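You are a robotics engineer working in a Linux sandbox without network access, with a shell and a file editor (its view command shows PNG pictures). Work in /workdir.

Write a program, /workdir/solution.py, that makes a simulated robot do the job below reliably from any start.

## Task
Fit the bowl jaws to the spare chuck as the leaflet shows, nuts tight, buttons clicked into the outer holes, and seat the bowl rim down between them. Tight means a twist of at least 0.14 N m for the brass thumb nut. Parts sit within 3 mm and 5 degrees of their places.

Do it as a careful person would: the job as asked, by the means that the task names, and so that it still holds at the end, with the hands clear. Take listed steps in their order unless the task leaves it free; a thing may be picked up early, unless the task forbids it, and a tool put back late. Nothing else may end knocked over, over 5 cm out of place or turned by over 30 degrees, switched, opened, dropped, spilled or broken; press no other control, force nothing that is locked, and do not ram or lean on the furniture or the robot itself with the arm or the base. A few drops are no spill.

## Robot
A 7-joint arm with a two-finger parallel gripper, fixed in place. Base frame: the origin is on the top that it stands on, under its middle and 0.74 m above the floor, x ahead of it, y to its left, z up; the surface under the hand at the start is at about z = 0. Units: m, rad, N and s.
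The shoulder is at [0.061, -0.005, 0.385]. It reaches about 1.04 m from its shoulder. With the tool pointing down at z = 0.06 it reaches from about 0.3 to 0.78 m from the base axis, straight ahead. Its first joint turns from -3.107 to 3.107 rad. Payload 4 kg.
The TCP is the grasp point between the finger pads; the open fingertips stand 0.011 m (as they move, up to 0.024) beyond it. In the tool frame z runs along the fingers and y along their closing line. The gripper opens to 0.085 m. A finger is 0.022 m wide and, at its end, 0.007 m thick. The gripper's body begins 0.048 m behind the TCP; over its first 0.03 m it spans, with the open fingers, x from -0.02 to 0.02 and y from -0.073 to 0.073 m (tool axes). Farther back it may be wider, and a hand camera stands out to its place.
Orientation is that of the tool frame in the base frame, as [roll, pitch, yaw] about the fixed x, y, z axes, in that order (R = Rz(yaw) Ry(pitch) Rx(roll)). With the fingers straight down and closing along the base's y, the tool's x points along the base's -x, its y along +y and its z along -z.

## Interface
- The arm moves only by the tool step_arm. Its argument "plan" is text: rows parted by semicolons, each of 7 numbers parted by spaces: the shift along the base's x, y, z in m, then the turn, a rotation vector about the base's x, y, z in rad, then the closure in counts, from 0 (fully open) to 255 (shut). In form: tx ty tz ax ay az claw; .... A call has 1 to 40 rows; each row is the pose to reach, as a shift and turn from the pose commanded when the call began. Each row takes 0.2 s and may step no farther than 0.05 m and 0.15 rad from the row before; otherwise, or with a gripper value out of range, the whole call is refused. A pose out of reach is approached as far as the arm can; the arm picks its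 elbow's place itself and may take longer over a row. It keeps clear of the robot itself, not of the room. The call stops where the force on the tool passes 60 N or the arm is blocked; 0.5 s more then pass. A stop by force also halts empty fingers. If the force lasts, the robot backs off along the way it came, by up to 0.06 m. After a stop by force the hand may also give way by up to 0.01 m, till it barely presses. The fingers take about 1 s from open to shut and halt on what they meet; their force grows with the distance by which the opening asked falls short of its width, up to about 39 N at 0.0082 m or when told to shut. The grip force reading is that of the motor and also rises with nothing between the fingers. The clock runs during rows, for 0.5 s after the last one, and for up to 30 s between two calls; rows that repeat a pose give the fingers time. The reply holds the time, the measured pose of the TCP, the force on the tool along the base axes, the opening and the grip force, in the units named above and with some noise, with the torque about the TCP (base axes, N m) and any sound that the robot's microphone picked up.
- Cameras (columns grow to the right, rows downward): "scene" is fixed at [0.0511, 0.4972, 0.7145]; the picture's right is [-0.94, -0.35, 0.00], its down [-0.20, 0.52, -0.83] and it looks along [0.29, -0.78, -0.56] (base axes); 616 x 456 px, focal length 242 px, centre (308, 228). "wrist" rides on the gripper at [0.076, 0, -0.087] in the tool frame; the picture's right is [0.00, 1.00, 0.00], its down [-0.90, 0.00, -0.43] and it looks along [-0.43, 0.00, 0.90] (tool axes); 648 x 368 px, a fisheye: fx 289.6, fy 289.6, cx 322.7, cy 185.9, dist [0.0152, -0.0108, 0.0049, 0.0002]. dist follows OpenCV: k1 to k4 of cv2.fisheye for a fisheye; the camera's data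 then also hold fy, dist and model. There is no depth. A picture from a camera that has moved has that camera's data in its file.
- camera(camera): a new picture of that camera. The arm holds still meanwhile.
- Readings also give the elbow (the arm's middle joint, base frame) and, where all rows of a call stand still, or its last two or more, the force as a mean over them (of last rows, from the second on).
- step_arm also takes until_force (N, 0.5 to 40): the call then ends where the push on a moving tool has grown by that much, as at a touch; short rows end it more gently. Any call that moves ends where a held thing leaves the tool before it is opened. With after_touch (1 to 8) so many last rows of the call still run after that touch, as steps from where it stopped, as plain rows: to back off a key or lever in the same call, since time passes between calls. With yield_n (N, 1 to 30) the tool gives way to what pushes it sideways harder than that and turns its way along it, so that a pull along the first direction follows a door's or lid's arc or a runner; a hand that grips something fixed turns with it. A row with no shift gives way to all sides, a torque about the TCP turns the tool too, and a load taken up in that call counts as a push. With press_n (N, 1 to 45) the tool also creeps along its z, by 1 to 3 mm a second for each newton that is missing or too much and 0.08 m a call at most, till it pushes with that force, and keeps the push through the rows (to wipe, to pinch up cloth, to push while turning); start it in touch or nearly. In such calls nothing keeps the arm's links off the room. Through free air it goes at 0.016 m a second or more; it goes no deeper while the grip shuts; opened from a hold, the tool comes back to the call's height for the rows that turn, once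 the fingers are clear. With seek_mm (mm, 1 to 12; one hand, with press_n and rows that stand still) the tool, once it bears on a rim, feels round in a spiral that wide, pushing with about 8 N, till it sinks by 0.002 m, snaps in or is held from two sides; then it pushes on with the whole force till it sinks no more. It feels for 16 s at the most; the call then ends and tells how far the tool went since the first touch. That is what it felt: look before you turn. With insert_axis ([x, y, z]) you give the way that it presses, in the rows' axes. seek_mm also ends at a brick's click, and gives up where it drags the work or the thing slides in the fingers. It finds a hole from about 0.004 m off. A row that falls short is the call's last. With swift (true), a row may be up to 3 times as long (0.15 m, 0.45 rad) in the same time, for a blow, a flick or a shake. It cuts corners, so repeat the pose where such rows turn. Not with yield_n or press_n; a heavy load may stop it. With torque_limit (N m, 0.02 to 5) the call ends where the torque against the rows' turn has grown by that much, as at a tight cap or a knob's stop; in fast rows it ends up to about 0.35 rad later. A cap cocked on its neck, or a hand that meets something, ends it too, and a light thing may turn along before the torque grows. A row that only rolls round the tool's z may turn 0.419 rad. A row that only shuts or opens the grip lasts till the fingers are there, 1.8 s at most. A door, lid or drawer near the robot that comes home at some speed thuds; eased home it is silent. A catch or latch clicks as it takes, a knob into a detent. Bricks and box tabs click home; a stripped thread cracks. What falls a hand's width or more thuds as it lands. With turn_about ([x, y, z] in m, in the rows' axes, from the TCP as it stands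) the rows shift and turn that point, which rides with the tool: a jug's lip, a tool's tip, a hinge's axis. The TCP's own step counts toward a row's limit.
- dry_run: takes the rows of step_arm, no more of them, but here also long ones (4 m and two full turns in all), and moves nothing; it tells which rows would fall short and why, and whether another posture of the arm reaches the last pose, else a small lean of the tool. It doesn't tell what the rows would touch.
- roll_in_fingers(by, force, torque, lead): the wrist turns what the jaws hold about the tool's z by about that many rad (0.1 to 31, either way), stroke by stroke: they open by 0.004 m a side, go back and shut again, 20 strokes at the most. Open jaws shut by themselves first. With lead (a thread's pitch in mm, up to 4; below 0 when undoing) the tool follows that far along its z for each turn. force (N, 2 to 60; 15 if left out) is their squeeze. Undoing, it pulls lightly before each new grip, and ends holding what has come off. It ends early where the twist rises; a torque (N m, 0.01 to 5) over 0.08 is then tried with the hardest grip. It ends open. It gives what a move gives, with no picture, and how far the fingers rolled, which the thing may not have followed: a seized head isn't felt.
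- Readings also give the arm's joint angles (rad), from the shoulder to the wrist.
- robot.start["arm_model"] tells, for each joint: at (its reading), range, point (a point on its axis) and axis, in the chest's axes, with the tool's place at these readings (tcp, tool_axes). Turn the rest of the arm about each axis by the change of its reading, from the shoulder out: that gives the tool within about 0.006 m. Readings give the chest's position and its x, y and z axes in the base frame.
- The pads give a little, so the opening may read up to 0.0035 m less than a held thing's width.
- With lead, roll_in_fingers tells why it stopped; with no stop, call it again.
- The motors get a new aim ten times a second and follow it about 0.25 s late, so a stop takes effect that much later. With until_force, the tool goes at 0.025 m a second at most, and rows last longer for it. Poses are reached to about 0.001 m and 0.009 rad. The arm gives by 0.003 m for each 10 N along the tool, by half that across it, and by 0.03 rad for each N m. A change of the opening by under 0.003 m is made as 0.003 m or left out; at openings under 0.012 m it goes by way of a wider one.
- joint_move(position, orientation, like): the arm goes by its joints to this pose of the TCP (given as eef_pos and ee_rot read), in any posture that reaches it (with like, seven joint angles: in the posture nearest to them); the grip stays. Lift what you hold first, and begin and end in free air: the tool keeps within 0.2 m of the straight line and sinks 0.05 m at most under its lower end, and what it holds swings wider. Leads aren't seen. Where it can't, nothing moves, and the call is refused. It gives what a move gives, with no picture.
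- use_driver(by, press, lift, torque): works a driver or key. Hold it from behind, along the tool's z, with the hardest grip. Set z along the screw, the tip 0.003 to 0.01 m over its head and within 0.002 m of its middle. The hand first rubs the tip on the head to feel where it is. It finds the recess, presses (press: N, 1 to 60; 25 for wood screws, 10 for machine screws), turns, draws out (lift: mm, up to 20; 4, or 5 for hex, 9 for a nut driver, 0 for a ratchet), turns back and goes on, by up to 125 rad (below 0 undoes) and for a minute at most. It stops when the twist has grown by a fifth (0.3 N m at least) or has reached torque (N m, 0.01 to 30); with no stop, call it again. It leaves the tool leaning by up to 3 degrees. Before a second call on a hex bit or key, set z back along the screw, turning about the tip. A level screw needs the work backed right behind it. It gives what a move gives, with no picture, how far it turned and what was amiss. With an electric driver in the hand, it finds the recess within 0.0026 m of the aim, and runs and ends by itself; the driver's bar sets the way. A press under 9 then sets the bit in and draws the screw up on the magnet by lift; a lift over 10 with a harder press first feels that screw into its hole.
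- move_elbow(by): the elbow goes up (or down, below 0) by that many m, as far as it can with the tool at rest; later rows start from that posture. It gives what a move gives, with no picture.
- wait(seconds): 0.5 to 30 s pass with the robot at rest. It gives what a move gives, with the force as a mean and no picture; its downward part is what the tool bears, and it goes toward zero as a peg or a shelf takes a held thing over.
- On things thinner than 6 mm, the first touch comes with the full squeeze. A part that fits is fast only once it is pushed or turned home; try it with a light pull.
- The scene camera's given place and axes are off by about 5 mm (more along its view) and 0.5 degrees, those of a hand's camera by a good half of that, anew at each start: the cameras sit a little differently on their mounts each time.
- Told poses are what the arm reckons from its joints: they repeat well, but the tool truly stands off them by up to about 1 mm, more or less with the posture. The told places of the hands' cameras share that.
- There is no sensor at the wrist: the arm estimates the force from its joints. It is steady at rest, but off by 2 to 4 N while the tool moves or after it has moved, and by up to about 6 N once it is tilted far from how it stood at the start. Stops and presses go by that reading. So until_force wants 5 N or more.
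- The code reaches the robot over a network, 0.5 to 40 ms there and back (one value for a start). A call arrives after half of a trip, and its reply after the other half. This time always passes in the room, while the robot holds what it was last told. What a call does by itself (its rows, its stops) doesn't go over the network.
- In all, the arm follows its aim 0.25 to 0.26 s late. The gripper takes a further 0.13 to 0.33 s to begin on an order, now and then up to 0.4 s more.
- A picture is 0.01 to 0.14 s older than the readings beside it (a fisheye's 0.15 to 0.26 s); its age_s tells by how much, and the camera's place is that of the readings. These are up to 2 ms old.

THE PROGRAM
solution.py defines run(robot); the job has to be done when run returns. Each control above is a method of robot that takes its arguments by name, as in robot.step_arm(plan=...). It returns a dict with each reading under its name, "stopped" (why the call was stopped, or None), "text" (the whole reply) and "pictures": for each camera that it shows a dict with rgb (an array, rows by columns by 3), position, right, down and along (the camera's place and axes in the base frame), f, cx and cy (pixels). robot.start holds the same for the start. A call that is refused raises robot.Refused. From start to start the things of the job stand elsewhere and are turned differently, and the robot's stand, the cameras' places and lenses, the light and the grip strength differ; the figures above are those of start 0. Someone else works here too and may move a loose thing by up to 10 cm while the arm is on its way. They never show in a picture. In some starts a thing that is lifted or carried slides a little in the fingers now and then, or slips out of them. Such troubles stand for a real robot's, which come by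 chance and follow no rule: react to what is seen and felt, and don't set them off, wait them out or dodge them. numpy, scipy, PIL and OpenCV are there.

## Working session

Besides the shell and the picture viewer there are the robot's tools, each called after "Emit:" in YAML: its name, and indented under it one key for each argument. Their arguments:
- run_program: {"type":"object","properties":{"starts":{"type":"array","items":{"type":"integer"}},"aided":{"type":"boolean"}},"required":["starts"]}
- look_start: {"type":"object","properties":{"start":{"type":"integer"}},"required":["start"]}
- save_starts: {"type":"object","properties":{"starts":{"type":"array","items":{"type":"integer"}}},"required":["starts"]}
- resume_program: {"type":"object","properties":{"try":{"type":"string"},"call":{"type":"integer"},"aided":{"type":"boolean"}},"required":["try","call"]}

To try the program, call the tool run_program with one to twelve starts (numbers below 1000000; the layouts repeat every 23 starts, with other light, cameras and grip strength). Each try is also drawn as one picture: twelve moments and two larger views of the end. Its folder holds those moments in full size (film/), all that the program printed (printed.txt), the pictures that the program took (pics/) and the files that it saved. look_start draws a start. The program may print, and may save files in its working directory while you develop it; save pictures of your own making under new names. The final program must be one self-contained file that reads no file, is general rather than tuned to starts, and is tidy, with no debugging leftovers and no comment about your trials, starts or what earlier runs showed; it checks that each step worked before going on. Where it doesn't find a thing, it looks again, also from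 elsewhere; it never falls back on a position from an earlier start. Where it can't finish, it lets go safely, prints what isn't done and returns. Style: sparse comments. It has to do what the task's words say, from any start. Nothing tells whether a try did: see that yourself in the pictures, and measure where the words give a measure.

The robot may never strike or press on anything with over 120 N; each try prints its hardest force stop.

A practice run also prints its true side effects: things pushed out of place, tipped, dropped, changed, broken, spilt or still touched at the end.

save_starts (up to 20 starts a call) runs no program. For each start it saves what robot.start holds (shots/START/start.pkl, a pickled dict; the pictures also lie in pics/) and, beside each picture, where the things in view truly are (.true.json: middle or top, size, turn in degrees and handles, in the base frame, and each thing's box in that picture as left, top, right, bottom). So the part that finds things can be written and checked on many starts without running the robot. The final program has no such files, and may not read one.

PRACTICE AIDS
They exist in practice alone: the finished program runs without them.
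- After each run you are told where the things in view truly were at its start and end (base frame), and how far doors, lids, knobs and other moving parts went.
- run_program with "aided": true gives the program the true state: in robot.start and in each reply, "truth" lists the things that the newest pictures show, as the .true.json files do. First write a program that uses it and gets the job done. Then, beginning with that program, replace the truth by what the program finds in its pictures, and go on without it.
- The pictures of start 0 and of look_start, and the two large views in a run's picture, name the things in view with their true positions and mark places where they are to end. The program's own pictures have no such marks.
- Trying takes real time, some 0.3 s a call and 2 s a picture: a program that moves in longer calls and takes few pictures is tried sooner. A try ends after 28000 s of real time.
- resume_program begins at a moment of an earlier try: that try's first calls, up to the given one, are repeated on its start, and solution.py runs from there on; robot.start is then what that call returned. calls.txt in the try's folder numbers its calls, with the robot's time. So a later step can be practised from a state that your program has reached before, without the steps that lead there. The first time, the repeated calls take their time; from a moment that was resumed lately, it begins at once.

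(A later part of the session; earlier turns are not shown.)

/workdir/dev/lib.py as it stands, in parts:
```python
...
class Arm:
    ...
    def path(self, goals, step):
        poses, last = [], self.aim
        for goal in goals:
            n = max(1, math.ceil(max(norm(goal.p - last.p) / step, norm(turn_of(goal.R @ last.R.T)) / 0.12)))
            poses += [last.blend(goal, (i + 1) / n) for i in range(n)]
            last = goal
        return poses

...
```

Emit:
run_program:
  starts: [184,185,186,187,188,189,190,191,192,193,194,195]

```text
start 184: the program ran to its end; ended at 1829 s after 735 calls; force stops 0; side effects: none; picture: runs/035_start184/film.png
truly, at the start (base frame, m): spare chuck middle [0.5, -0.064, 0.051], turned 139.0 degrees; jaw plate middle [0.751, -0.285, 0.023], turned 135.0 degrees; jaw plate middle [0.623, -0.167, 0.023], turned 126.0 degrees; jaw plate middle [0.725, -0.415, 0.021], turned 12.0 degrees; jaw plate middle [0.584, -0.26, 0.023], turned 135.0 degrees; turned bowl middle [0.285, 0.042, 0.046], turned 131.0 degrees; brass thumb nut middle [0.824, -0.244, 0.025], turned 135.0 degrees; rubber button middle [0.455, 0.091, 0.022], turned 131.0 degrees; rubber button middle [0.422, 0.129, 0.022], turned 131.0 degrees; brass thumb nut middle [0.781, -0.218, 0.025], turned -97.0 degrees; rubber button middle [0.389, 0.166, 0.022], turned 131.0 degrees; rubber button middle [0.357, 0.204, 0.022], turned 131.0 degrees; brass thumb nut middle [0.739, -0.159, 0.025], turned 135.0 degrees; rubber button middle [0.417, 0.058, 0.022], turned 131.0 degrees; rubber button middle [0.385, 0.096, 0.022], turned 131.0 degrees; brass thumb nut middle [0.696, -0.117, 0.025], turned 135.0 degrees
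truly, at the end (base frame, m): spare chuck middle [0.5, -0.064, 0.051], turned 139.0 degrees; jaw plate middle [0.464, -0.034, 0.085], turned 50.0 degrees; jaw plate middle [0.536, -0.094, 0.085], turned -130.0 degrees; jaw plate middle [0.532, -0.028, 0.085], turned -40.0 degrees; jaw plate middle [0.47, -0.1, 0.085], turned 140.0 degrees; turned bowl middle [0.5, -0.064, 0.118], turned 101.0 degrees; rubber button middle [0.443, -0.094, 0.094], turned 116.0 degrees; rubber button middle [0.562, -0.083, 0.094], turned 71.0 degrees; rubber button middle [0.439, -0.044, 0.093], turned 131.0 degrees; rubber button middle [0.521, -0.002, 0.094], turned 101.0 degrees; rubber button middle [0.53, -0.121, 0.094], turned 71.0 degrees; rubber button middle [0.559, -0.035, 0.094], turned 131.0 degrees; rubber button middle [0.481, -0.126, 0.094], turned 116.0 degrees; rubber button middle [0.471, -0.006, 0.094], turned 116.0 degrees; bowl jaws leaflet middle [0.315, -0.273, 0.133], turned 133.0 degrees; button board middle [0.33, 0.082, 0.009], turned 131.0 degrees
The jaws are fitted and the bowl is seated.

start 185: the program ran to its end; ended at 1839 s after 724 calls; force stops 0; side effects: none; picture: runs/035_start185/film.png
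truly, at the start (base frame, m): spare chuck middle [0.5, -0.028, 0.051], turned -39.0 degrees; jaw plate middle [0.708, -0.242, 0.023], turned 135.0 degrees; jaw plate middle [0.611, -0.146, 0.023], turned 135.0 degrees; jaw plate middle [0.619, -0.388, 0.019], turned 62.0 degrees; jaw plate middle [0.541, -0.217, 0.023], turned 135.0 degrees; turned bowl middle [0.261, 0.075, 0.046], turned 137.0 degrees; brass thumb nut middle [0.78, -0.201, 0.025], turned 135.0 degrees; rubber button middle [0.425, 0.139, 0.022], turned 137.0 degrees; rubber button middle [0.389, 0.174, 0.022], turned 137.0 degrees; brass thumb nut middle [0.738, -0.158, 0.025], turned 135.0 degrees; rubber button middle [0.353, 0.208, 0.022], turned 137.0 degrees; rubber button middle [0.316, 0.242, 0.022], turned 137.0 degrees; brass thumb nut middle [0.695, -0.116, 0.025], turned 135.0 degrees; rubber button middle [0.391, 0.103, 0.022], turned 137.0 degrees; rubber button middle [0.355, 0.137, 0.022], turned 137.0 degrees; brass thumb nut middle [0.652, -0.074, 0.025], turned 135.0 degrees
truly, at the end (base frame, m): spare chuck middle [0.499, -0.029, 0.051], turned -39.0 degrees; jaw plate middle [0.462, 0.001, 0.085], turned 51.0 degrees; jaw plate middle [0.529, 0.009, 0.085], turned -39.0 degrees; jaw plate middle [0.47, -0.066, 0.085], turned 141.0 degrees; jaw plate middle [0.537, -0.058, 0.085], turned -129.0 degrees; turned bowl middle [0.5, -0.028, 0.118], turned -103.0 degrees; rubber button middle [0.556, 0.003, 0.094], turned 137.0 degrees; rubber button middle [0.443, -0.06, 0.094], turned 122.0 degrees; rubber button middle [0.482, -0.091, 0.094], turned 121.0 degrees; rubber button middle [0.517, 0.034, 0.094], turned 137.0 degrees; rubber button middle [0.437, -0.01, 0.094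], turned 137.0 degrees; rubber button middle [0.562, -0.047, 0.094], turned 137.0 degrees; rubber button middle [0.531, -0.085, 0.094], turned 107.0 degrees; rubber button middle [0.468, 0.028, 0.094], turned 121.0 degrees; bowl jaws leaflet middle [0.273, -0.227, 0.133], turned 131.0 degrees; jaw board middle [0.646, -0.208, 0.013], turned 135.0 degrees
The jaws are fitted and the bowl is seated.

start 186: the program ran to its end; ended at 1875 s after 739 calls; force stops 0; side effects: none; picture: runs/035_start186/film.png
truly, at the start (base frame, m): spare chuck middle [0.525, -0.105, 0.051], turned 137.0 degrees; jaw plate middle [0.752, -0.353, 0.023], turned 134.0 degrees; jaw plate middle [0.658, -0.255, 0.023], turned 134.0 degrees; jaw plate middle [0.646, -0.499, 0.015], turned -60.0 degrees; jaw plate middle [0.584, -0.302, 0.023], turned 141.0 degrees; turned bowl middle [0.282, -0.031, 0.046], turned 135.0 degrees; rubber button middle [0.449, 0.028, 0.022], turned 135.0 degrees; rubber button middle [0.414, 0.064, 0.022], turned 135.0 degrees; brass thumb nut middle [0.787, -0.286, 0.025], turned 149.0 degrees; rubber button middle [0.379, 0.099, 0.022], turned 135.0 degrees; rubber button middle [0.343, 0.135, 0.022], turned 135.0 degrees; brass thumb nut middle [0.743, -0.227, 0.025], turned 134.0 degrees; rubber button middle [0.413, -0.007, 0.022], turned 135.0 degrees; rubber button middle [0.378, 0.028, 0.022], turned 135.0 degrees; brass thumb nut middle [0.701, -0.184, 0.025], turned 134.0 degrees; rubber button middle [0.343, 0.064, 0.022], turned 135.0 degrees
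truly, at the end (base frame, m): spare chuck middle [0.525, -0.105, 0.051], turned 137.0 degrees; jaw plate middle [0.49, -0.073, 0.085], turned 46.0 degrees; jaw plate middle [0.559, -0.138, 0.085], turned -133.0 degrees; jaw plate middle [0.557, -0.071, 0.085], turned -43.0 degrees; jaw plate middle [0.492, -0.139, 0.085], turned 137.0 degrees; turned bowl middle [0.524, -0.104, 0.118], turned -105.0 degrees; rubber button middle [0.464, -0.082, 0.093], turned 105.0 degrees; rubber button middle [0.585, -0.128, 0.094], turned 120.0 degrees; rubber button middle [0.502, -0.166, 0.094], turned 45.0 degrees; rubber button middle [0.498, -0.046, 0.094], turned 105.0 degrees; rubber button middle [0.465, -0.132, 0.093], turned 90.0 degrees; rubber button middle [0.584, -0.079, 0.093], turned 90.0 degrees; rubber button middle [0.551, -0.164, 0.094], turned 75.0 degrees; rubber button middle [0.548, -0.045, 0.094], turned 75.0 degrees; button board middle [0.325, 0.011, 0.009], turned 135.0 degrees; bowl jaws leaflet middle [0.304, -0.333, 0.133], turned 139.0 degrees
Trying again: the thumb nut does not go onto its seat.
The jaws are fitted and the bowl is seated.

start 187: the program ran to its end; ended at 1809 s after 709 calls; force stops 0; side effects: none; picture: runs/035_start187/film.png
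truly, at the start (base frame, m): spare chuck middle [0.494, -0.029, 0.051], turned 122.0 degrees; jaw plate middle [0.716, -0.25, 0.023], turned 135.0 degrees; jaw plate middle [0.62, -0.154, 0.023], turned 135.0 degrees; jaw plate middle [0.641, -0.413, 0.018], turned 71.0 degrees; jaw plate middle [0.549, -0.225, 0.023], turned 135.0 degrees; turned bowl middle [0.265, 0.074, 0.046], turned 139.0 degrees; brass thumb nut middle [0.786, -0.185, 0.025], turned 87.0 degrees; rubber button middle [0.426, 0.145, 0.022], turned 139.0 degrees; rubber button middle [0.389, 0.178, 0.022], turned 139.0 degrees; brass thumb nut middle [0.746, -0.166, 0.025], turned 135.0 degrees; rubber button middle [0.351, 0.211, 0.022], turned 139.0 degrees; rubber button middle [0.313, 0.244, 0.022], turned 139.0 degrees; brass thumb nut middle [0.724, -0.126, 0.025], turned 13.0 degrees; rubber button middle [0.393, 0.107, 0.022], turned 139.0 degrees; rubber button middle [0.356, 0.14, 0.022], turned 139.0 degrees; brass thumb nut middle [0.661, -0.081, 0.025], turned 135.0 degrees
truly, at the end (base frame, m): spare chuck middle [0.494, -0.03, 0.051], turned 122.0 degrees; jaw plate middle [0.454, -0.055, 0.085], turned 122.0 degrees; jaw plate middle [0.535, -0.004, 0.085], turned -58.0 degrees; jaw plate middle [0.469, 0.011, 0.085], turned 32.0 degrees; jaw plate middle [0.52, -0.07, 0.085], turned -148.0 degrees; turned bowl middle [0.494, -0.029, 0.118], turned -101.0 degrees; rubber button middle [0.559, -0.019, 0.094], turned 140.0 degrees; rubber button middle [0.533, 0.023, 0.094], turned 157.0 degrees; rubber button middle [0.506, -0.094, 0.094], turned 50.0 degrees; rubber button middle [0.457, -0.083, 0.094], turned 124.0 degrees; rubber button middle [0.442, 0.008, 0.094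], turned 139.0 degrees; rubber button middle [0.548, -0.067, 0.094], turned 109.0 degrees; rubber button middle [0.431, -0.041, 0.093], turned 109.0 degrees; rubber button middle [0.484, 0.034, 0.094], turned 154.0 degrees; bowl jaws leaflet middle [0.313, -0.257, 0.133], turned 132.0 degrees; button board middle [0.304, 0.119, 0.009], turned 139.0 degrees
The jaws are fitted and the bowl is seated.

start 188: the program ran to its end; ended at 1852 s after 748 calls; force stops 0; side effects: none; picture: runs/035_start188/film.png
truly, at the start (base frame, m): spare chuck middle [0.519, -0.069, 0.051], turned -7.0 degrees; jaw plate middle [0.751, -0.285, 0.023], turned 135.0 degrees; jaw plate middle [0.655, -0.189, 0.023], turned 135.0 degrees; jaw plate middle [0.661, -0.364, 0.023], turned 25.0 degrees; jaw plate middle [0.584, -0.26, 0.023], turned 135.0 degrees; turned bowl middle [0.307, 0.041, 0.046], turned 139.0 degrees; brass thumb nut middle [0.824, -0.244, 0.025], turned 135.0 degrees; rubber button middle [0.469, 0.113, 0.022], turned 139.0 degrees; rubber button middle [0.431, 0.146, 0.022], turned 139.0 degrees; brass thumb nut middle [0.767, -0.186, 0.025], turned -93.0 degrees; rubber button middle [0.393, 0.179, 0.022], turned 139.0 degrees; rubber button middle [0.355, 0.211, 0.022], turned 139.0 degrees; brass thumb nut middle [0.739, -0.159, 0.025], turned 135.0 degrees; rubber button middle [0.436, 0.075, 0.022], turned 139.0 degrees; rubber button middle [0.398, 0.108, 0.022], turned 139.0 degrees; brass thumb nut middle [0.696, -0.117, 0.025], turned 135.0 degrees
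truly, at the end (base frame, m): spare chuck middle [0.519, -0.069, 0.051], turned -7.0 degrees; jaw plate middle [0.566, -0.075, 0.085], turned -97.0 degrees; jaw plate middle [0.472, -0.063, 0.085], turned 83.0 degrees; jaw plate middle [0.525, -0.021, 0.085], turned -8.0 degrees; jaw plate middle [0.513, -0.116, 0.085], turned 173.0 degrees; turned bowl middle [0.519, -0.069, 0.118], turned -145.0 degrees; rubber button middle [0.551, -0.012, 0.093], turned 139.0 degrees; rubber button middle [0.582, -0.052, 0.093], turned 139.0 degrees; rubber button middle [0.456, -0.086, 0.093], turned 124.0 degrees; rubber button middle [0.487, -0.125, 0.094], turned 140.0 degrees; rubber button middle [0.536, -0.131, 0.094], turned 109.0 degrees; rubber button middle [0.575, -0.102, 0.094], turned 124.0 degrees; rubber button middle [0.463, -0.037, 0.094], turned 94.0 degrees; rubber button middle [0.502, -0.006, 0.094], turned 124.0 degrees; bowl jaws leaflet middle [0.329, -0.272, 0.133], turned 138.0 degrees; button board middle [0.346, 0.087, 0.009], turned 139.0 degrees
The jaws are fitted and the bowl is seated.

start 189: the program ran to its end; ended at 3010 s after 1161 calls; force stops 0; side effects: none; picture: runs/035_start189/film.png
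truly, at the start (base frame, m): spare chuck middle [0.501, 0.074, 0.051], turned -123.0 degrees; jaw plate middle [0.23, -0.233, 0.02], turned -140.0 degrees; jaw plate middle [0.409, -0.112, 0.023], turned -160.0 degrees; jaw plate middle [0.18, -0.08, 0.02], turned -104.0 degrees; jaw plate middle [0.376, -0.025, 0.023], turned -145.0 degrees; turned bowl middle [0.628, 0.278, 0.046], turned 37.0 degrees; brass thumb nut middle [0.316, -0.286, 0.025], turned -105.0 degrees; rubber button middle [0.663, 0.105, 0.022], turned 37.0 degrees; rubber button middle [0.703, 0.135, 0.022], turned 37.0 degrees; brass thumb nut middle [0.373, -0.229, 0.025], turned 38.0 degrees; rubber button middle [0.743, 0.165, 0.022], turned 37.0 degrees; rubber button middle [0.783, 0.194, 0.022], turned 37.0 degrees; brass thumb nut middle [0.42, -0.192, 0.025], turned 38.0 degrees; rubber button middle [0.633, 0.145, 0.022], turned 37.0 degrees; rubber button middle [0.673, 0.175, 0.022], turned 37.0 degrees; brass thumb nut middle [0.467, -0.155, 0.025], turned 38.0 degrees
truly, at the end (base frame, m): spare chuck middle [0.501, 0.074, 0.051], turned -123.0 degrees; jaw plate middle [0.461, 0.1, 0.085], turned 56.0 degrees; jaw plate middle [0.54, 0.048, 0.085], turned -123.0 degrees; jaw plate middle [0.527, 0.113, 0.085], turned -34.0 degrees; jaw plate middle [0.475, 0.034, 0.085], turned 147.0 degrees; turned bowl middle [0.501, 0.074, 0.118], turned 37.0 degrees; rubber button middle [0.437, 0.086, 0.094], turned 21.0 degrees; rubber button middle [0.448, 0.037, 0.094], turned -8.0 degrees; rubber button middle [0.537, 0.021, 0.094], turned -38.0 degrees; rubber button middle [0.464, 0.127, 0.094], turned 18.0 degrees; rubber button middle [0.555, 0.11, 0.094], turned 21.0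 degrees; rubber button middle [0.564, 0.062, 0.094], turned -23.0 degrees; rubber button middle [0.489, 0.01, 0.093], turned -65.0 degrees; rubber button middle [0.513, 0.138, 0.094], turned 66.0 degrees; bowl jaws leaflet middle [0.367, 0.302, 0.133], turned 45.0 degrees; button board middle [0.663, 0.23, 0.009], turned 37.0 degrees
Trying again: a jaw plate is upside down.
Trying again: the jaw plate slipped out of the fingers.
Trying again: a button is not where it was.
The jaws are fitted and the bowl is seated.

start 190: the program ran to its end; ended at 1828 s after 723 calls; force stops 0; side effects: none; picture: runs/035_start190/film.png
truly, at the start (base frame, m): spare chuck middle [0.294, -0.357, 0.051], turned -45.0 degrees; jaw plate middle [0.329, -0.683, 0.023], turned 90.0 degrees; jaw plate middle [0.329, -0.547, 0.023], turned 90.0 degrees; jaw plate middle [0.221, -0.72, 0.023], turned 122.0 degrees; jaw plate middle [0.229, -0.547, 0.023], turned 90.0 degrees; turned bowl middle [0.238, -0.129, 0.046], turned 89.0 degrees; brass thumb nut middle [0.41, -0.705, 0.025], turned 90.0 degrees; rubber button middle [0.397, -0.206, 0.022], turned 89.0 degrees; rubber button middle [0.397, -0.156, 0.022], turned 89.0 degrees; brass thumb nut middle [0.399, -0.619, 0.025], turned -91.0 degrees; rubber button middle [0.398, -0.106, 0.022], turned 89.0 degrees; rubber button middle [0.399, -0.056, 0.022], turned 89.0 degrees; brass thumb nut middle [0.41, -0.585, 0.025], turned 90.0 degrees; rubber button middle [0.347, -0.205, 0.022], turned 89.0 degrees; rubber button middle [0.347, -0.155, 0.022], turned 89.0 degrees; brass thumb nut middle [0.41, -0.525, 0.025], turned 90.0 degrees
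truly, at the end (base frame, m): spare chuck middle [0.294, -0.357, 0.051], turned -45.0 degrees; jaw plate middle [0.327, -0.39, 0.085], turned -135.0 degrees; jaw plate middle [0.261, -0.391, 0.085], turned 135.0 degrees; jaw plate middle [0.328, -0.324, 0.085], turned -45.0 degrees; jaw plate middle [0.261, -0.324, 0.085], turned 45.0 degrees; turned bowl middle [0.295, -0.357, 0.118], turned -151.0 degrees; rubber button middle [0.354, -0.333, 0.094], turned 89.0 degrees; rubber button middle [0.269, -0.417, 0.094], turned 59.0 degrees; rubber button middle [0.354, -0.382, 0.094], turned 89.0 degrees; rubber button middle [0.234, -0.382, 0.094], turned 74.0 degrees; rubber button middle [0.319, -0.298, 0.094], turned 59.0 degrees; rubber button middle [0.318, -0.417, 0.094], turned 29.0 degrees; rubber button middle [0.27, -0.297, 0.094], turned 74.0 degrees; rubber button middle [0.234, -0.332, 0.094], turned 29.0 degrees; bowl jaws leaflet middle [0.022, -0.39, 0.133], turned 89.0 degrees; button board middle [0.298, -0.129, 0.009], turned 89.0 degrees
Trying again: a jaw plate is not where it was.
The jaws are fitted and the bowl is seated.

start 191: the program ran to its end; ended at 1899 s after 738 calls; force stops 0; side effects: none; picture: runs/035_start191/film.png
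truly, at the start (base frame, m): spare chuck middle [0.489, -0.047, 0.051], turned 144.0 degrees; jaw plate middle [0.744, -0.293, 0.023], turned 128.0 degrees; jaw plate middle [0.661, -0.185, 0.023], turned 128.0 degrees; jaw plate middle [0.637, -0.438, 0.015], turned 113.0 degrees; jaw plate middle [0.582, -0.246, 0.023], turned 128.0 degrees; turned bowl middle [0.301, 0.053, 0.046], turned 135.0 degrees; brass thumb nut middle [0.821, -0.261, 0.025], turned 128.0 degrees; rubber button middle [0.467, 0.113, 0.022], turned 135.0 degrees; rubber button middle [0.431, 0.148, 0.022], turned 135.0 degrees; brass thumb nut middle [0.764, -0.212, 0.025], turned 159.0 degrees; rubber button middle [0.396, 0.184, 0.022], turned 135.0 degrees; rubber button middle [0.361, 0.219, 0.022], turned 135.0 degrees; brass thumb nut middle [0.748, -0.166, 0.025], turned 128.0 degrees; rubber button middle [0.431, 0.078, 0.022], turned 135.0 degrees; rubber button middle [0.396, 0.113, 0.022], turned 135.0 degrees; brass thumb nut middle [0.712, -0.119, 0.025], turned 128.0 degrees
truly, at the end (base frame, m): spare chuck middle [0.489, -0.047, 0.051], turned 144.0 degrees; jaw plate middle [0.451, -0.019, 0.085], turned 53.0 degrees; jaw plate middle [0.527, -0.075, 0.085], turned -126.0 degrees; jaw plate middle [0.517, -0.008, 0.085], turned -37.0 degrees; jaw plate middle [0.461, -0.085, 0.085], turned 144.0 degrees; turned bowl middle [0.49, -0.046, 0.118], turned 150.0 degrees; rubber button middle [0.545, -0.013, 0.094], turned 135.0 degrees; rubber button middle [0.552, -0.062, 0.094], turned 135.0 degrees; rubber button middle [0.434, -0.081, 0.094], turned 121.0 degrees; rubber button middle [0.505, 0.017, 0.094], turned 57.0 degrees; rubber button middle [0.426, -0.031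, 0.094], turned 135.0 degrees; rubber button middle [0.474, -0.11, 0.093], turned 120.0 degrees; rubber button middle [0.523, -0.102, 0.094], turned 75.0 degrees; rubber button middle [0.456, 0.009, 0.094], turned 90.0 degrees; button board middle [0.342, 0.096, 0.009], turned 135.0 degrees; bowl jaws leaflet middle [0.286, -0.248, 0.133], turned 133.0 degrees
The jaws are fitted and the bowl is seated.

start 192: the program ran to its end; ended at 1854 s after 717 calls; force stops 0; side effects: none; picture: runs/035_start192/film.png
truly, at the start (base frame, m): spare chuck middle [0.458, -0.183, 0.051], turned 119.0 degrees; jaw plate middle [0.68, -0.427, 0.023], turned 135.0 degrees; jaw plate middle [0.584, -0.331, 0.023], turned 135.0 degrees; jaw plate middle [0.596, -0.466, 0.023], turned -43.0 degrees; jaw plate middle [0.504, -0.375, 0.023], turned -24.0 degrees; turned bowl middle [0.232, -0.097, 0.046], turned 135.0 degrees; brass thumb nut middle [0.757, -0.37, 0.025], turned -87.0 degrees; rubber button middle [0.398, -0.038, 0.022], turned 135.0 degrees; rubber button middle [0.363, -0.002, 0.022], turned 135.0 degrees; brass thumb nut middle [0.711, -0.343, 0.025], turned 135.0 degrees; rubber button middle [0.328, 0.033, 0.022], turned 135.0 degrees; rubber button middle [0.292, 0.069, 0.022], turned 135.0 degrees; brass thumb nut middle [0.668, -0.301, 0.025], turned 135.0 degrees; rubber button middle [0.363, -0.073, 0.022], turned 135.0 degrees; rubber button middle [0.328, -0.037, 0.022], turned 135.0 degrees; brass thumb nut middle [0.626, -0.258, 0.025], turned 135.0 degrees
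truly, at the end (base frame, m): spare chuck middle [0.458, -0.183, 0.051], turned 119.0 degrees; jaw plate middle [0.482, -0.224, 0.085], turned -151.0 degrees; jaw plate middle [0.417, -0.206, 0.085], turned 119.0 degrees; jaw plate middle [0.435, -0.142, 0.085], turned 29.0 degrees; jaw plate middle [0.5, -0.16, 0.085], turned -61.0 degrees; turned bowl middle [0.459, -0.183, 0.118], turned -90.0 degrees; rubber button middle [0.394, -0.191, 0.094], turned 91.0 degrees; rubber button middle [0.407, -0.143, 0.094], turned 90.0 degrees; rubber button middle [0.466, -0.247, 0.094], turned 30.0 degrees; rubber button middle [0.419, -0.234, 0.094], turned 180.0 degrees; rubber button middle [0.51, -0.223, 0.094], turned 105.0 degrees; rubber button middle [0.523, -0.176, 0.094], turned 90.0 degrees; rubber button middle [0.451, -0.119, 0.094], turned -135.0 degrees; rubber button middle [0.499, -0.132, 0.094], turned 180.0 degrees; button board middle [0.275, -0.055, 0.009], turned 135.0 degrees; bowl jaws leaflet middle [0.218, -0.37, 0.133], turned 141.0 degrees
Trying again: a jaw plate is not where it was.
The jaws are fitted and the bowl is seated.

start 193: the program ran to its end; ended at 1917 s after 758 calls; force stops 0; side effects: none; picture: runs/035_start193/film.png
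truly, at the start (base frame, m): spare chuck middle [0.562, -0.095, 0.051], turned 149.0 degrees; jaw plate middle [0.784, -0.322, 0.023], turned 136.0 degrees; jaw plate middle [0.686, -0.228, 0.023], turned 136.0 degrees; jaw plate middle [0.755, -0.461, 0.02], turned 98.0 degrees; jaw plate middle [0.617, -0.3, 0.023], turned 136.0 degrees; turned bowl middle [0.347, 0.01, 0.046], turned 140.0 degrees; brass thumb nut middle [0.84, -0.283, 0.025], turned -146.0 degrees; rubber button middle [0.507, 0.085, 0.022], turned 140.0 degrees; rubber button middle [0.468, 0.117, 0.022], turned 140.0 degrees; brass thumb nut middle [0.813, -0.237, 0.025], turned 136.0 degrees; rubber button middle [0.43, 0.149, 0.022], turned 140.0 degrees; rubber button middle [0.391, 0.181, 0.022], turned 140.0 degrees; brass thumb nut middle [0.769, -0.196, 0.025], turned 136.0 degrees; rubber button middle [0.475, 0.047, 0.022], turned 140.0 degrees; rubber button middle [0.436, 0.079, 0.022], turned 140.0 degrees; brass thumb nut middle [0.726, -0.154, 0.025], turned 136.0 degrees
truly, at the end (base frame, m): spare chuck middle [0.562, -0.095, 0.051], turned 149.0 degrees; jaw plate middle [0.521, -0.071, 0.085], turned 59.0 degrees; jaw plate middle [0.602, -0.12, 0.085], turned -121.0 degrees; jaw plate middle [0.587, -0.055, 0.085], turned -32.0 degrees; jaw plate middle [0.537, -0.136, 0.085], turned 149.0 degrees; turned bowl middle [0.562, -0.096, 0.118], turned 170.0 degrees; rubber button middle [0.509, -0.134, 0.094], turned 126.0 degrees; rubber button middle [0.615, -0.057, 0.094], turned 155.0 degrees; rubber button middle [0.552, -0.16, 0.094], turned 120.0 degrees; rubber button middle [0.572, -0.031, 0.094], turned 140.0 degrees; rubber button middle [0.498, -0.086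, 0.093], turned 126.0 degrees; rubber button middle [0.626, -0.105, 0.094], turned 125.0 degrees; rubber button middle [0.6, -0.148, 0.093], turned 125.0 degrees; rubber button middle [0.523, -0.043, 0.094], turned 125.0 degrees; bowl jaws leaflet middle [0.383, -0.319, 0.133], turned 134.0 degrees; button board middle [0.385, 0.056, 0.009], turned 140.0 degrees
The jaws are fitted and the bowl is seated.

start 194: the program ran to its end; ended at 1786 s after 700 calls; force stops 0; side effects: none; picture: runs/035_start194/film.png
truly, at the start (base frame, m): spare chuck middle [0.501, -0.012, 0.051], turned 115.0 degrees; jaw plate middle [0.716, -0.25, 0.023], turned 135.0 degrees; jaw plate middle [0.62, -0.154, 0.023], turned 135.0 degrees; jaw plate middle [0.661, -0.367, 0.023], turned 106.0 degrees; jaw plate middle [0.549, -0.225, 0.023], turned 135.0 degrees; turned bowl middle [0.258, 0.07, 0.046], turned 136.0 degrees; brass thumb nut middle [0.779, -0.187, 0.025], turned -23.0 degrees; rubber button middle [0.423, 0.133, 0.022], turned 136.0 degrees; rubber button middle [0.387, 0.168, 0.022], turned 136.0 degrees; brass thumb nut middle [0.746, -0.166, 0.025], turned 135.0 degrees; rubber button middle [0.351, 0.203, 0.022], turned 136.0 degrees; rubber button middle [0.315, 0.237, 0.022], turned 136.0 degrees; brass thumb nut middle [0.704, -0.124, 0.025], turned 135.0 degrees; rubber button middle [0.388, 0.097, 0.022], turned 136.0 degrees; rubber button middle [0.352, 0.132, 0.022], turned 136.0 degrees; brass thumb nut middle [0.661, -0.081, 0.025], turned 135.0 degrees
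truly, at the end (base frame, m): spare chuck middle [0.501, -0.012, 0.051], turned 115.0 degrees; jaw plate middle [0.545, 0.008, 0.085], turned -65.0 degrees; jaw plate middle [0.458, -0.033, 0.085], turned 115.0 degrees; jaw plate middle [0.481, 0.031, 0.085], turned 25.0 degrees; jaw plate middle [0.521, -0.055, 0.085], turned -155.0 degrees; turned bowl middle [0.501, -0.013, 0.118], turned -89.0 degrees; rubber button middle [0.566, -0.01, 0.094], turned 136.0 degrees; rubber button middle [0.549, -0.056, 0.094], turned 136.0 degrees; rubber button middle [0.546, 0.036, 0.094], turned 136.0 degrees; rubber button middle [0.457, -0.061, 0.094], turned 136.0 degrees; rubber button middle [0.436, -0.016, 0.094], turned 151.0 degrees; rubber button middle [0.454, 0.031, 0.094], turned 136.0 degrees; rubber button middle [0.499, 0.053, 0.094], turned 136.0 degrees; rubber button middle [0.504, -0.077, 0.094], turned 136.0 degrees; button board middle [0.3, 0.113, 0.009], turned 136.0 degrees; bowl jaws leaflet middle [0.32, -0.267, 0.133], turned 136.0 degrees
The jaws are fitted and the bowl is seated.

start 195: the program ran to its end; ended at 1852 s after 731 calls; force stops 0; side effects: none; picture: runs/035_start195/film.png
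truly, at the start (base frame, m): spare chuck middle [0.51, -0.046, 0.051], turned 149.0 degrees; jaw plate middle [0.751, -0.285, 0.023], turned 135.0 degrees; jaw plate middle [0.655, -0.189, 0.023], turned 135.0 degrees; jaw plate middle [0.596, -0.407, 0.005], turned -39.0 degrees; jaw plate middle [0.584, -0.26, 0.023], turned 135.0 degrees; turned bowl middle [0.304, 0.055, 0.046], turned 136.0 degrees; brass thumb nut middle [0.824, -0.244, 0.025], turned 135.0 degrees; rubber button middle [0.469, 0.117, 0.022], turned 136.0 degrees; rubber button middle [0.433, 0.152, 0.022], turned 136.0 degrees; brass thumb nut middle [0.781, -0.202, 0.025], turned 135.0 degrees; rubber button middle [0.397, 0.187, 0.022], turned 136.0 degrees; rubber button middle [0.361, 0.222, 0.022], turned 136.0 degrees; brass thumb nut middle [0.739, -0.159, 0.025], turned 135.0 degrees; rubber button middle [0.434, 0.082, 0.022], turned 136.0 degrees; rubber button middle [0.398, 0.116, 0.022], turned 136.0 degrees; brass thumb nut middle [0.697, -0.117, 0.025], turned 135.0 degrees
truly, at the end (base frame, m): spare chuck middle [0.51, -0.046, 0.051], turned 149.0 degrees; jaw plate middle [0.47, -0.022, 0.085], turned 58.0 degrees; jaw plate middle [0.551, -0.071, 0.085], turned -122.0 degrees; jaw plate middle [0.535, -0.006, 0.085], turned -31.0 degrees; jaw plate middle [0.486, -0.087, 0.085], turned 149.0 degrees; turned bowl middle [0.51, -0.046, 0.118], turned -149.0 degrees; rubber button middle [0.563, -0.009, 0.094], turned 106.0 degrees; rubber button middle [0.458, -0.084, 0.094], turned 76.0 degrees; rubber button middle [0.501, -0.11, 0.094], turned 46.0 degrees; rubber button middle [0.52, 0.017, 0.094], turned 76.0 degrees; rubber button middle [0.446, -0.037,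 0.094], turned 106.0 degrees; rubber button middle [0.575, -0.057, 0.093], turned 91.0 degrees; rubber button middle [0.549, -0.099, 0.094], turned 83.0 degrees; rubber button middle [0.473, 0.005, 0.094], turned 31.0 degrees; button board middle [0.345, 0.098, 0.009], turned 136.0 degrees; bowl jaws leaflet middle [0.264, -0.232, 0.133], turned 122.0 degrees
The jaws are fitted and the bowl is seated.
```

View /workdir/runs/035_start189/film.png

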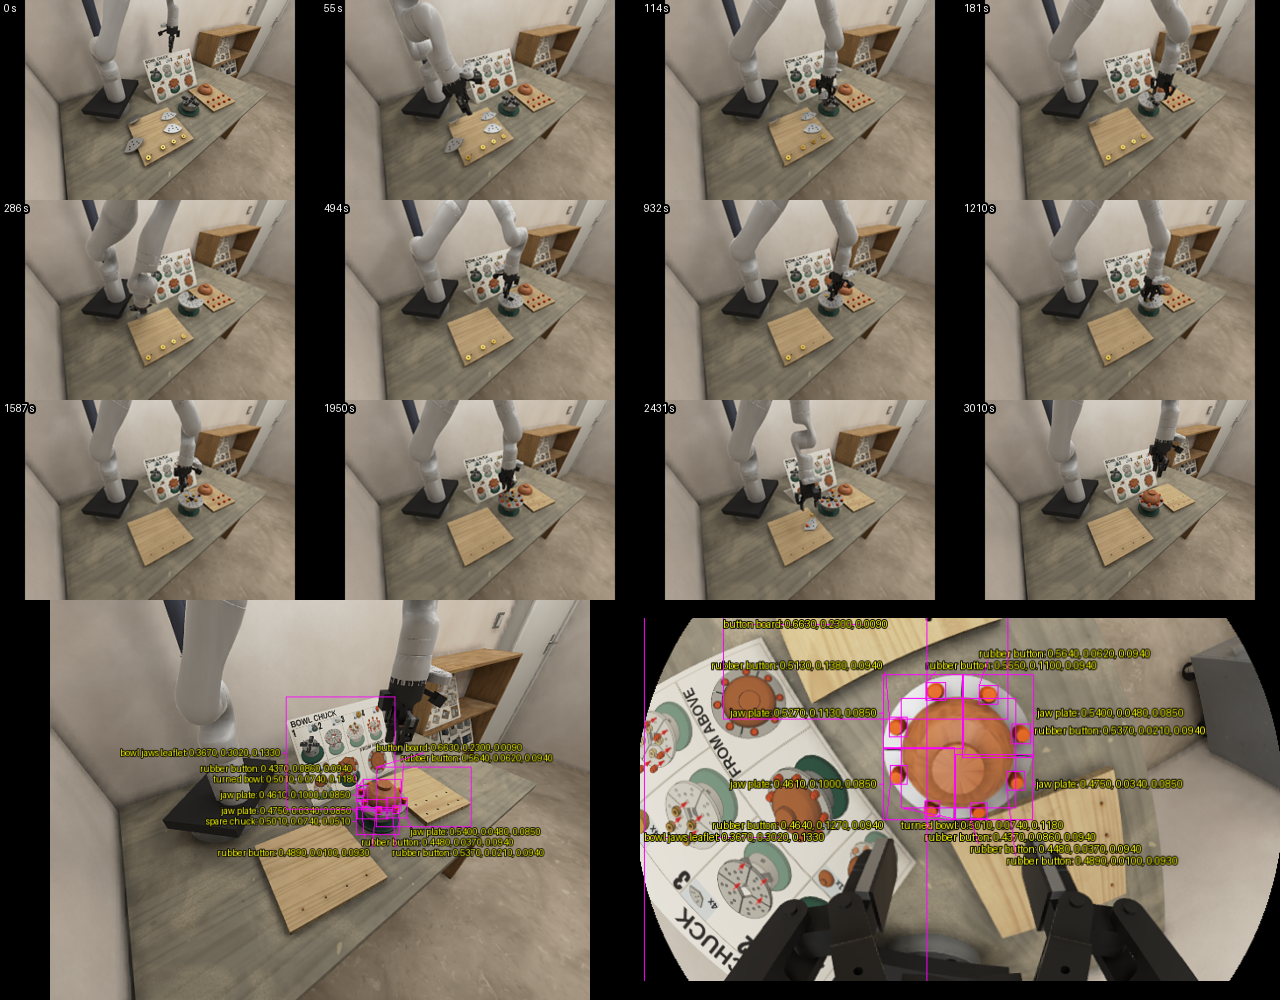

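```bash
cd /workdir; cp solution.py dev/final_035.py; cp -r dev/src dev/src_035; ls runs/035_start189 runs/035_start189/film; grep -n "roll_in" runs/035_start189/calls.txt | head -40; cat runs/035_start189/printed.txt
```

```text
runs/035_start189:
calls.txt
film
film.png
pics
printed.txt
solution.py

runs/035_start189/film:
00_0s.png
01_55s.png
02_114s.png
03_181s.png
04_286s.png
05_494s.png
06_932s.png
07_1210s.png
08_1587s.png
09_1950s.png
10_2431s.png
11_3010s.png
270:270 494.1 s roll_in_fingers
278:278 588.3 s roll_in_fingers
286:286 648.7 s roll_in_fingers
288:288 660.0 s roll_in_fingers
324:324 776.0 s roll_in_fingers
332:332 871.1 s roll_in_fingers
340:340 931.6 s roll_in_fingers
342:342 941.0 s roll_in_fingers
376:376 1055.0 s roll_in_fingers
384:384 1149.6 s roll_in_fingers
392:392 1210.3 s roll_in_fingers
394:394 1221.5 s roll_in_fingers
428:428 1336.7 s roll_in_fingers
436:436 1431.1 s roll_in_fingers
444:444 1491.8 s roll_in_fingers
446:446 1503.6 s roll_in_fingers
877:877 2171.0 s roll_in_fingers
885:885 2277.2 s roll_in_fingers
893:893 2334.2 s roll_in_fingers
1014:1014 2641.7 s roll_in_fingers
1022:1022 2736.2 s roll_in_fingers
1030:1030 2796.4 s roll_in_fingers
1032:1032 2809.4 s roll_in_fingers
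Trying again: a jaw plate is upside down.
Trying again: the jaw plate slipped out of the fingers.
Trying again: a button is not where it was.
The jaws are fitted and the bowl is seated.
```

```bash
cd /workdir/runs/035_start189; ls pics | tr '\n' ' ' | cut -c1-3000; echo; sed -n '770,1010p' calls.txt | awk '{printf "%s %s %s; ", $1,$2,$4}' | cut -c1-7000
```

```text
000_scene.json 000_scene.png 000_wrist.json 000_wrist.png 002_wrist.json 002_wrist.png 007_wrist.json 007_wrist.png 010_wrist.json 010_wrist.png 014_wrist.json 014_wrist.png 018_wrist.json 018_wrist.png 022_wrist.json 022_wrist.png 026_wrist.json 026_wrist.png 030_wrist.json 030_wrist.png 034_wrist.json 034_wrist.png 039_wrist.json 039_wrist.png 042_wrist.json 042_wrist.png 046_wrist.json 046_wrist.png 050_wrist.json 050_wrist.png 053_wrist.json 053_wrist.png 059_wrist.json 059_wrist.png 062_wrist.json 062_wrist.png 075_wrist.json 075_wrist.png 078_wrist.json 078_wrist.png 085_wrist.json 085_wrist.png 092_wrist.json 092_wrist.png 096_wrist.json 096_wrist.png 1017_wrist.json 1017_wrist.png 1021_wrist.json 1021_wrist.png 1024_wrist.json 1024_wrist.png 1035_wrist.json 1035_wrist.png 1038_wrist.json 1038_wrist.png 1044_wrist.json 1044_wrist.png 1050_wrist.json 1050_wrist.png 1053_wrist.json 1053_wrist.png 1065_wrist.json 1065_wrist.png 1068_wrist.json 1068_wrist.png 1075_wrist.json 1075_wrist.png 1085_wrist.json 1085_wrist.png 108_wrist.json 108_wrist.png 1094_wrist.json 1094_wrist.png 1104_wrist.json 1104_wrist.png 1110_wrist.json 1110_wrist.png 1117_wrist.json 1117_wrist.png 111_wrist.json 111_wrist.png 1120_wrist.json 1120_wrist.png 1123_wrist.json 1123_wrist.png 1126_wrist.json 1126_wrist.png 1129_wrist.json 1129_wrist.png 1134_wrist.json 1134_wrist.png 1138_wrist.json 1138_wrist.png 1142_wrist.json 1142_wrist.png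 1163_wrist.json 1163_wrist.png 1166_wrist.json 1166_wrist.png 1176_wrist.json 1176_wrist.png 1179_wrist.json 1179_wrist.png 118_wrist.json 118_wrist.png 1199_wrist.json 1199_wrist.png 1203_wrist.json 1203_wrist.png 1206_wrist.json 1206_wrist.png 1216_wrist.json 1216_wrist.png 1219_wrist.json 1219_wrist.png 1225_wrist.json 1225_wrist.png 125_wrist.json 125_wrist.png 128_wrist.json 128_wrist.png 140_wrist.json 140_wrist.png 143_wrist.json 143_wrist.png 150_wrist.json 150_wrist.png 155_wrist.json 155_wrist.png 159_wrist.json 159_wrist.png 170_wrist.json 170_wrist.png 175_wrist.json 175_wrist.png 178_wrist.json 178_wrist.png 189_wrist.json 189_wrist.png 193_wrist.json 193_wrist.png 197_wrist.json 197_wrist.png 208_wrist.json 208_wrist.png 212_wrist.json 212_wrist.png 216_wrist.json 216_wrist.png 227_wrist.json 227_wrist.png 231_wrist.json 231_wrist.png 234_wrist.json 234_wrist.png 245_wrist.json 245_wrist.png 250_wrist.json 250_wrist.png 253_wrist.json 253_wrist.png 267_wrist.json 267_wrist.png 270_wrist.json 270_wrist.png 276_wrist.json 276_wrist.png 283_wrist.json 283_wrist.png 286_wrist.json 286_wrist.png 297_wrist.json 297_wrist.png 300_wrist.json 300_wrist.png 307_wrist.json 307_wrist.png 317_wrist.json 317_wrist.png 326_wrist.json 326_wrist.png 338_wrist.json 338_wrist.png 343_wrist.json 343_wrist.png 346_wrist.json 346_wrist.png 357_wrist.json 357_wrist.png 360_wrist.json 360_wrist.png 367_wrist.json 367_wrist.png 376_wrist.json 376_wrist.png 385_wrist.json 385_wrist.png 396_wrist.json 396_wrist.png 400_wrist.json 400_wrist.png 403_w

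770 1930.1 step_arm; 771 1931.2 step_arm; 772 1932.3 step_arm; 773 1933.4 step_arm; 774 1934.5 step_arm; 775 1935.6 step_arm; 776 1936.7 step_arm; 777 1937.8 step_arm; 778 1938.9 step_arm; 779 1940.0 step_arm; 780 1941.1 step_arm; 781 1942.2 step_arm; 782 1943.3 step_arm; 783 1944.4 step_arm; 784 1945.5 step_arm; 785 1947.0 step_arm; 786 1949.0 step_arm; 787 1950.5 step_arm; 788 1951.5 wait; 789 1951.5 camera; 790 1952.7 joint_move; 791 1954.2 step_arm; 792 1955.3 step_arm; 793 1957.2 step_arm; 794 1958.3 step_arm; 795 1959.4 step_arm; 796 1960.5 step_arm; 797 1961.6 step_arm; 798 1962.7 step_arm; 799 1963.8 step_arm; 800 1964.9 step_arm; 801 1966.0 step_arm; 802 1967.1 step_arm; 803 1968.2 step_arm; 804 1969.3 step_arm; 805 1970.4 step_arm; 806 1971.5 step_arm; 807 1972.6 step_arm; 808 1973.7 step_arm; 809 1974.8 step_arm; 810 1975.9 step_arm; 811 1977.0 step_arm; 812 1979.1 step_arm; 813 1980.4 step_arm; 814 1982.1 step_arm; 815 1983.1 wait; 816 1983.1 camera; 817 1983.9 joint_move; 818 1985.6 step_arm; 819 1986.7 step_arm; 820 1988.5 step_arm; 821 1989.7 step_arm; 822 1990.8 step_arm; 823 1991.9 step_arm; 824 1993.0 step_arm; 825 1994.1 step_arm; 826 1995.2 step_arm; 827 1996.3 step_arm; 828 1997.4 step_arm; 829 1998.5 step_arm; 830 1999.6 step_arm; 831 2000.7 step_arm; 832 2001.8 step_arm; 833 2002.9 step_arm; 834 2004.0 step_arm; 835 2005.1 step_arm; 836 2006.2 step_arm; 837 2007.3 step_arm; 838 2009.4 step_arm; 839 2010.7 step_arm; 840 2012.4 step_arm; 841 2013.4 wait; 842 2013.4 camera; 843 2014.5 wait; 844 2015.6 step_arm; 845 2017.3 step_arm; 846 2019.0 step_arm; 847 2020.4 joint_move; 848 2021.4 wait; 849 2021.4 camera; 850 2024.4 step_arm; 851 2025.4 wait; 852 2025.4 camera; 853 2028.8 step_arm; 854 2030.1 joint_move; 855 2040.6 joint_move; 856 2041.5 joint_move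; 857 2042.6 step_arm; 858 2043.9 step_arm; 859 2045.6 step_arm; 860 2047.3 step_arm; 861 2049.0 step_arm; 862 2050.5 step_arm; 863 2052.3 joint_move; 864 2070.5 joint_move; 865 2072.7 joint_move; 866 2074.2 step_arm; 867 2077.1 step_arm; 868 2078.6 step_arm; 869 2080.3 step_arm; 870 2081.6 step_arm; 871 2083.5 joint_move; 872 2091.8 joint_move; 873 2092.9 joint_move; 874 2093.9 wait; 875 2093.9 camera; 876 2095.9 step_arm; 877 2171.0 roll_in_fingers; 878 2173.3 step_arm; 879 2189.8 joint_move; 880 2198.0 joint_move; 881 2199.4 joint_move; 882 2200.4 wait; 883 2200.4 camera; 884 2202.4 step_arm; 885 2277.2 roll_in_fingers; 886 2279.5 step_arm; 887 2296.0 joint_move; 888 2304.1 joint_move; 889 2305.5 joint_move; 890 2306.5 wait; 891 2306.5 camera; 892 2308.3 step_arm; 893 2334.2 roll_in_fingers; 894 2336.5 step_arm; 895 2353.4 joint_move; 896 2354.8 joint_move; 897 2357.0 joint_move; 898 2358.5 step_arm; 899 2360.8 step_arm; 900 2362.3 step_arm; 901 2364.0 step_arm; 902 2365.9 step_arm; 903 2367.2 joint_move; 904 2369.9 joint_move; 905 2370.9 wait; 906 2370.9 camera; 907 2373.6 joint_move; 908 2374.6 wait; 909 2374.6 camera; 910 2377.0 step_arm; 911 2377.8 joint_move; 912 2381.1 joint_move; 913 2382.0 joint_move; 914 2383.1 step_arm; 915 2384.4 step_arm; 916 2386.1 step_arm; 917 2387.8 step_arm; 918 2389.3 step_arm; 919 2390.8 step_arm; 920 2391.8 joint_move; 921 2394.2 joint_move; 922 2395.6 joint_move; 923 2397.1 step_arm; 924 2399.5 step_arm; 925 2401.0 step_arm; 926 2402.7 step_arm; 927 2403.8 step_arm; 928 2406.2 joint_move; 929 2407.2 wait; 930 2407.2 camera; 931 2411.8 joint_move; 932 2420.3 joint_move; 933 2421.3 wait; 934 2421.3 camera; 935 2422.8 step_arm; 936 2431.4 joint_move; 937 2448.1 joint_move; 938 2450.0 joint_move; 939 2451.1 step_arm; 940 2452.4 step_arm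; 941 2454.1 step_arm; 942 2455.8 step_arm; 943 2457.3 step_arm; 944 2458.8 step_arm; 945 2461.2 joint_move; 946 2468.9 joint_move; 947 2469.9 wait; 948 2471.8 step_arm; 949 2473.5 step_arm; 950 2475.4 step_arm; 951 2481.9 joint_move; 952 2482.9 wait; 953 2482.9 camera; 954 2484.8 step_arm; 955 2500.7 joint_move; 956 2501.7 wait; 957 2501.7 camera; 958 2503.8 step_arm; 959 2504.8 wait; 960 2504.8 camera; 961 2506.4 step_arm; 962 2507.5 step_arm; 963 2509.2 step_arm; 964 2511.2 step_arm; 965 2512.7 step_arm; 966 2514.2 step_arm; 967 2516.0 joint_move; 968 2518.3 joint_move; 969 2519.1 joint_move; 970 2520.1 wait; 971 2520.1 camera; 972 2521.8 step_arm; 973 2522.8 wait; 974 2522.8 camera; 975 2524.0 step_arm; 976 2527.9 step_arm; 977 2529.6 step_arm; 978 2531.3 step_arm; 979 2532.3 wait; 980 2532.3 camera; 981 2534.3 step_arm; 982 2535.2 joint_move; 983 2537.5 joint_move; 984 2538.6 joint_move; 985 2539.6 wait; 986 2539.6 camera; 987 2541.6 step_arm; 988 2542.6 wait; 989 2542.6 camera; 990 2544.9 step_arm; 991 2546.0 step_arm; 992 2547.7 step_arm; 993 2549.4 step_arm; 994 2551.1 step_arm; 995 2552.6 step_arm; 996 2554.2 joint_move; 997 2560.8 joint_move; 998 2561.5 joint_move; 999 2562.5 wait; 1000 2562.5 camera; 1001 2564.1 step_arm; 1002 2565.1 wait; 1003 2565.1 camera; 1004 2566.3 step_arm; 1005 2569.0 step_arm; 1006 2570.5 step_arm; 1007 2572.0 step_arm; 1008 2572.8 joint_move; 1009 2573.8 wait; 1010 2573.8 camera; 
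```

```bash
cd /workdir/runs/035_start189; cat > /workdir/dev/mont.py <<'E'
import sys,glob,os,cv2,numpy as np
run,a,b=sys.argv[1],int(sys.argv[2]),int(sys.argv[3])
cols=int(sys.argv[4]) if len(sys.argv)>4 else 4
fs=sorted([(int(os.path.basename(f).split('_')[0]),f) for f in glob.glob('/workdir/runs/%s/pics/*_wrist.png'%run)])
ims=[]
for n,f in fs:
    if a<=n<=b:
        im=cv2.imread(f)[20:320,124:524].copy()
        cv2.putText(im,str(n),(4,18),0,0.6,(0,255,255),2); ims.append(im)
while len(ims)%cols: ims.append(np.zeros_like(ims[0]))
cv2.imwrite('/tmp/p.png',np.vstack([np.hstack(ims[i:i+cols]) for i in range(0,len(ims),cols)]))
print(len(ims))
E
python3 /workdir/dev/mont.py 035_start189 760 1060 5
```

```text
30
```

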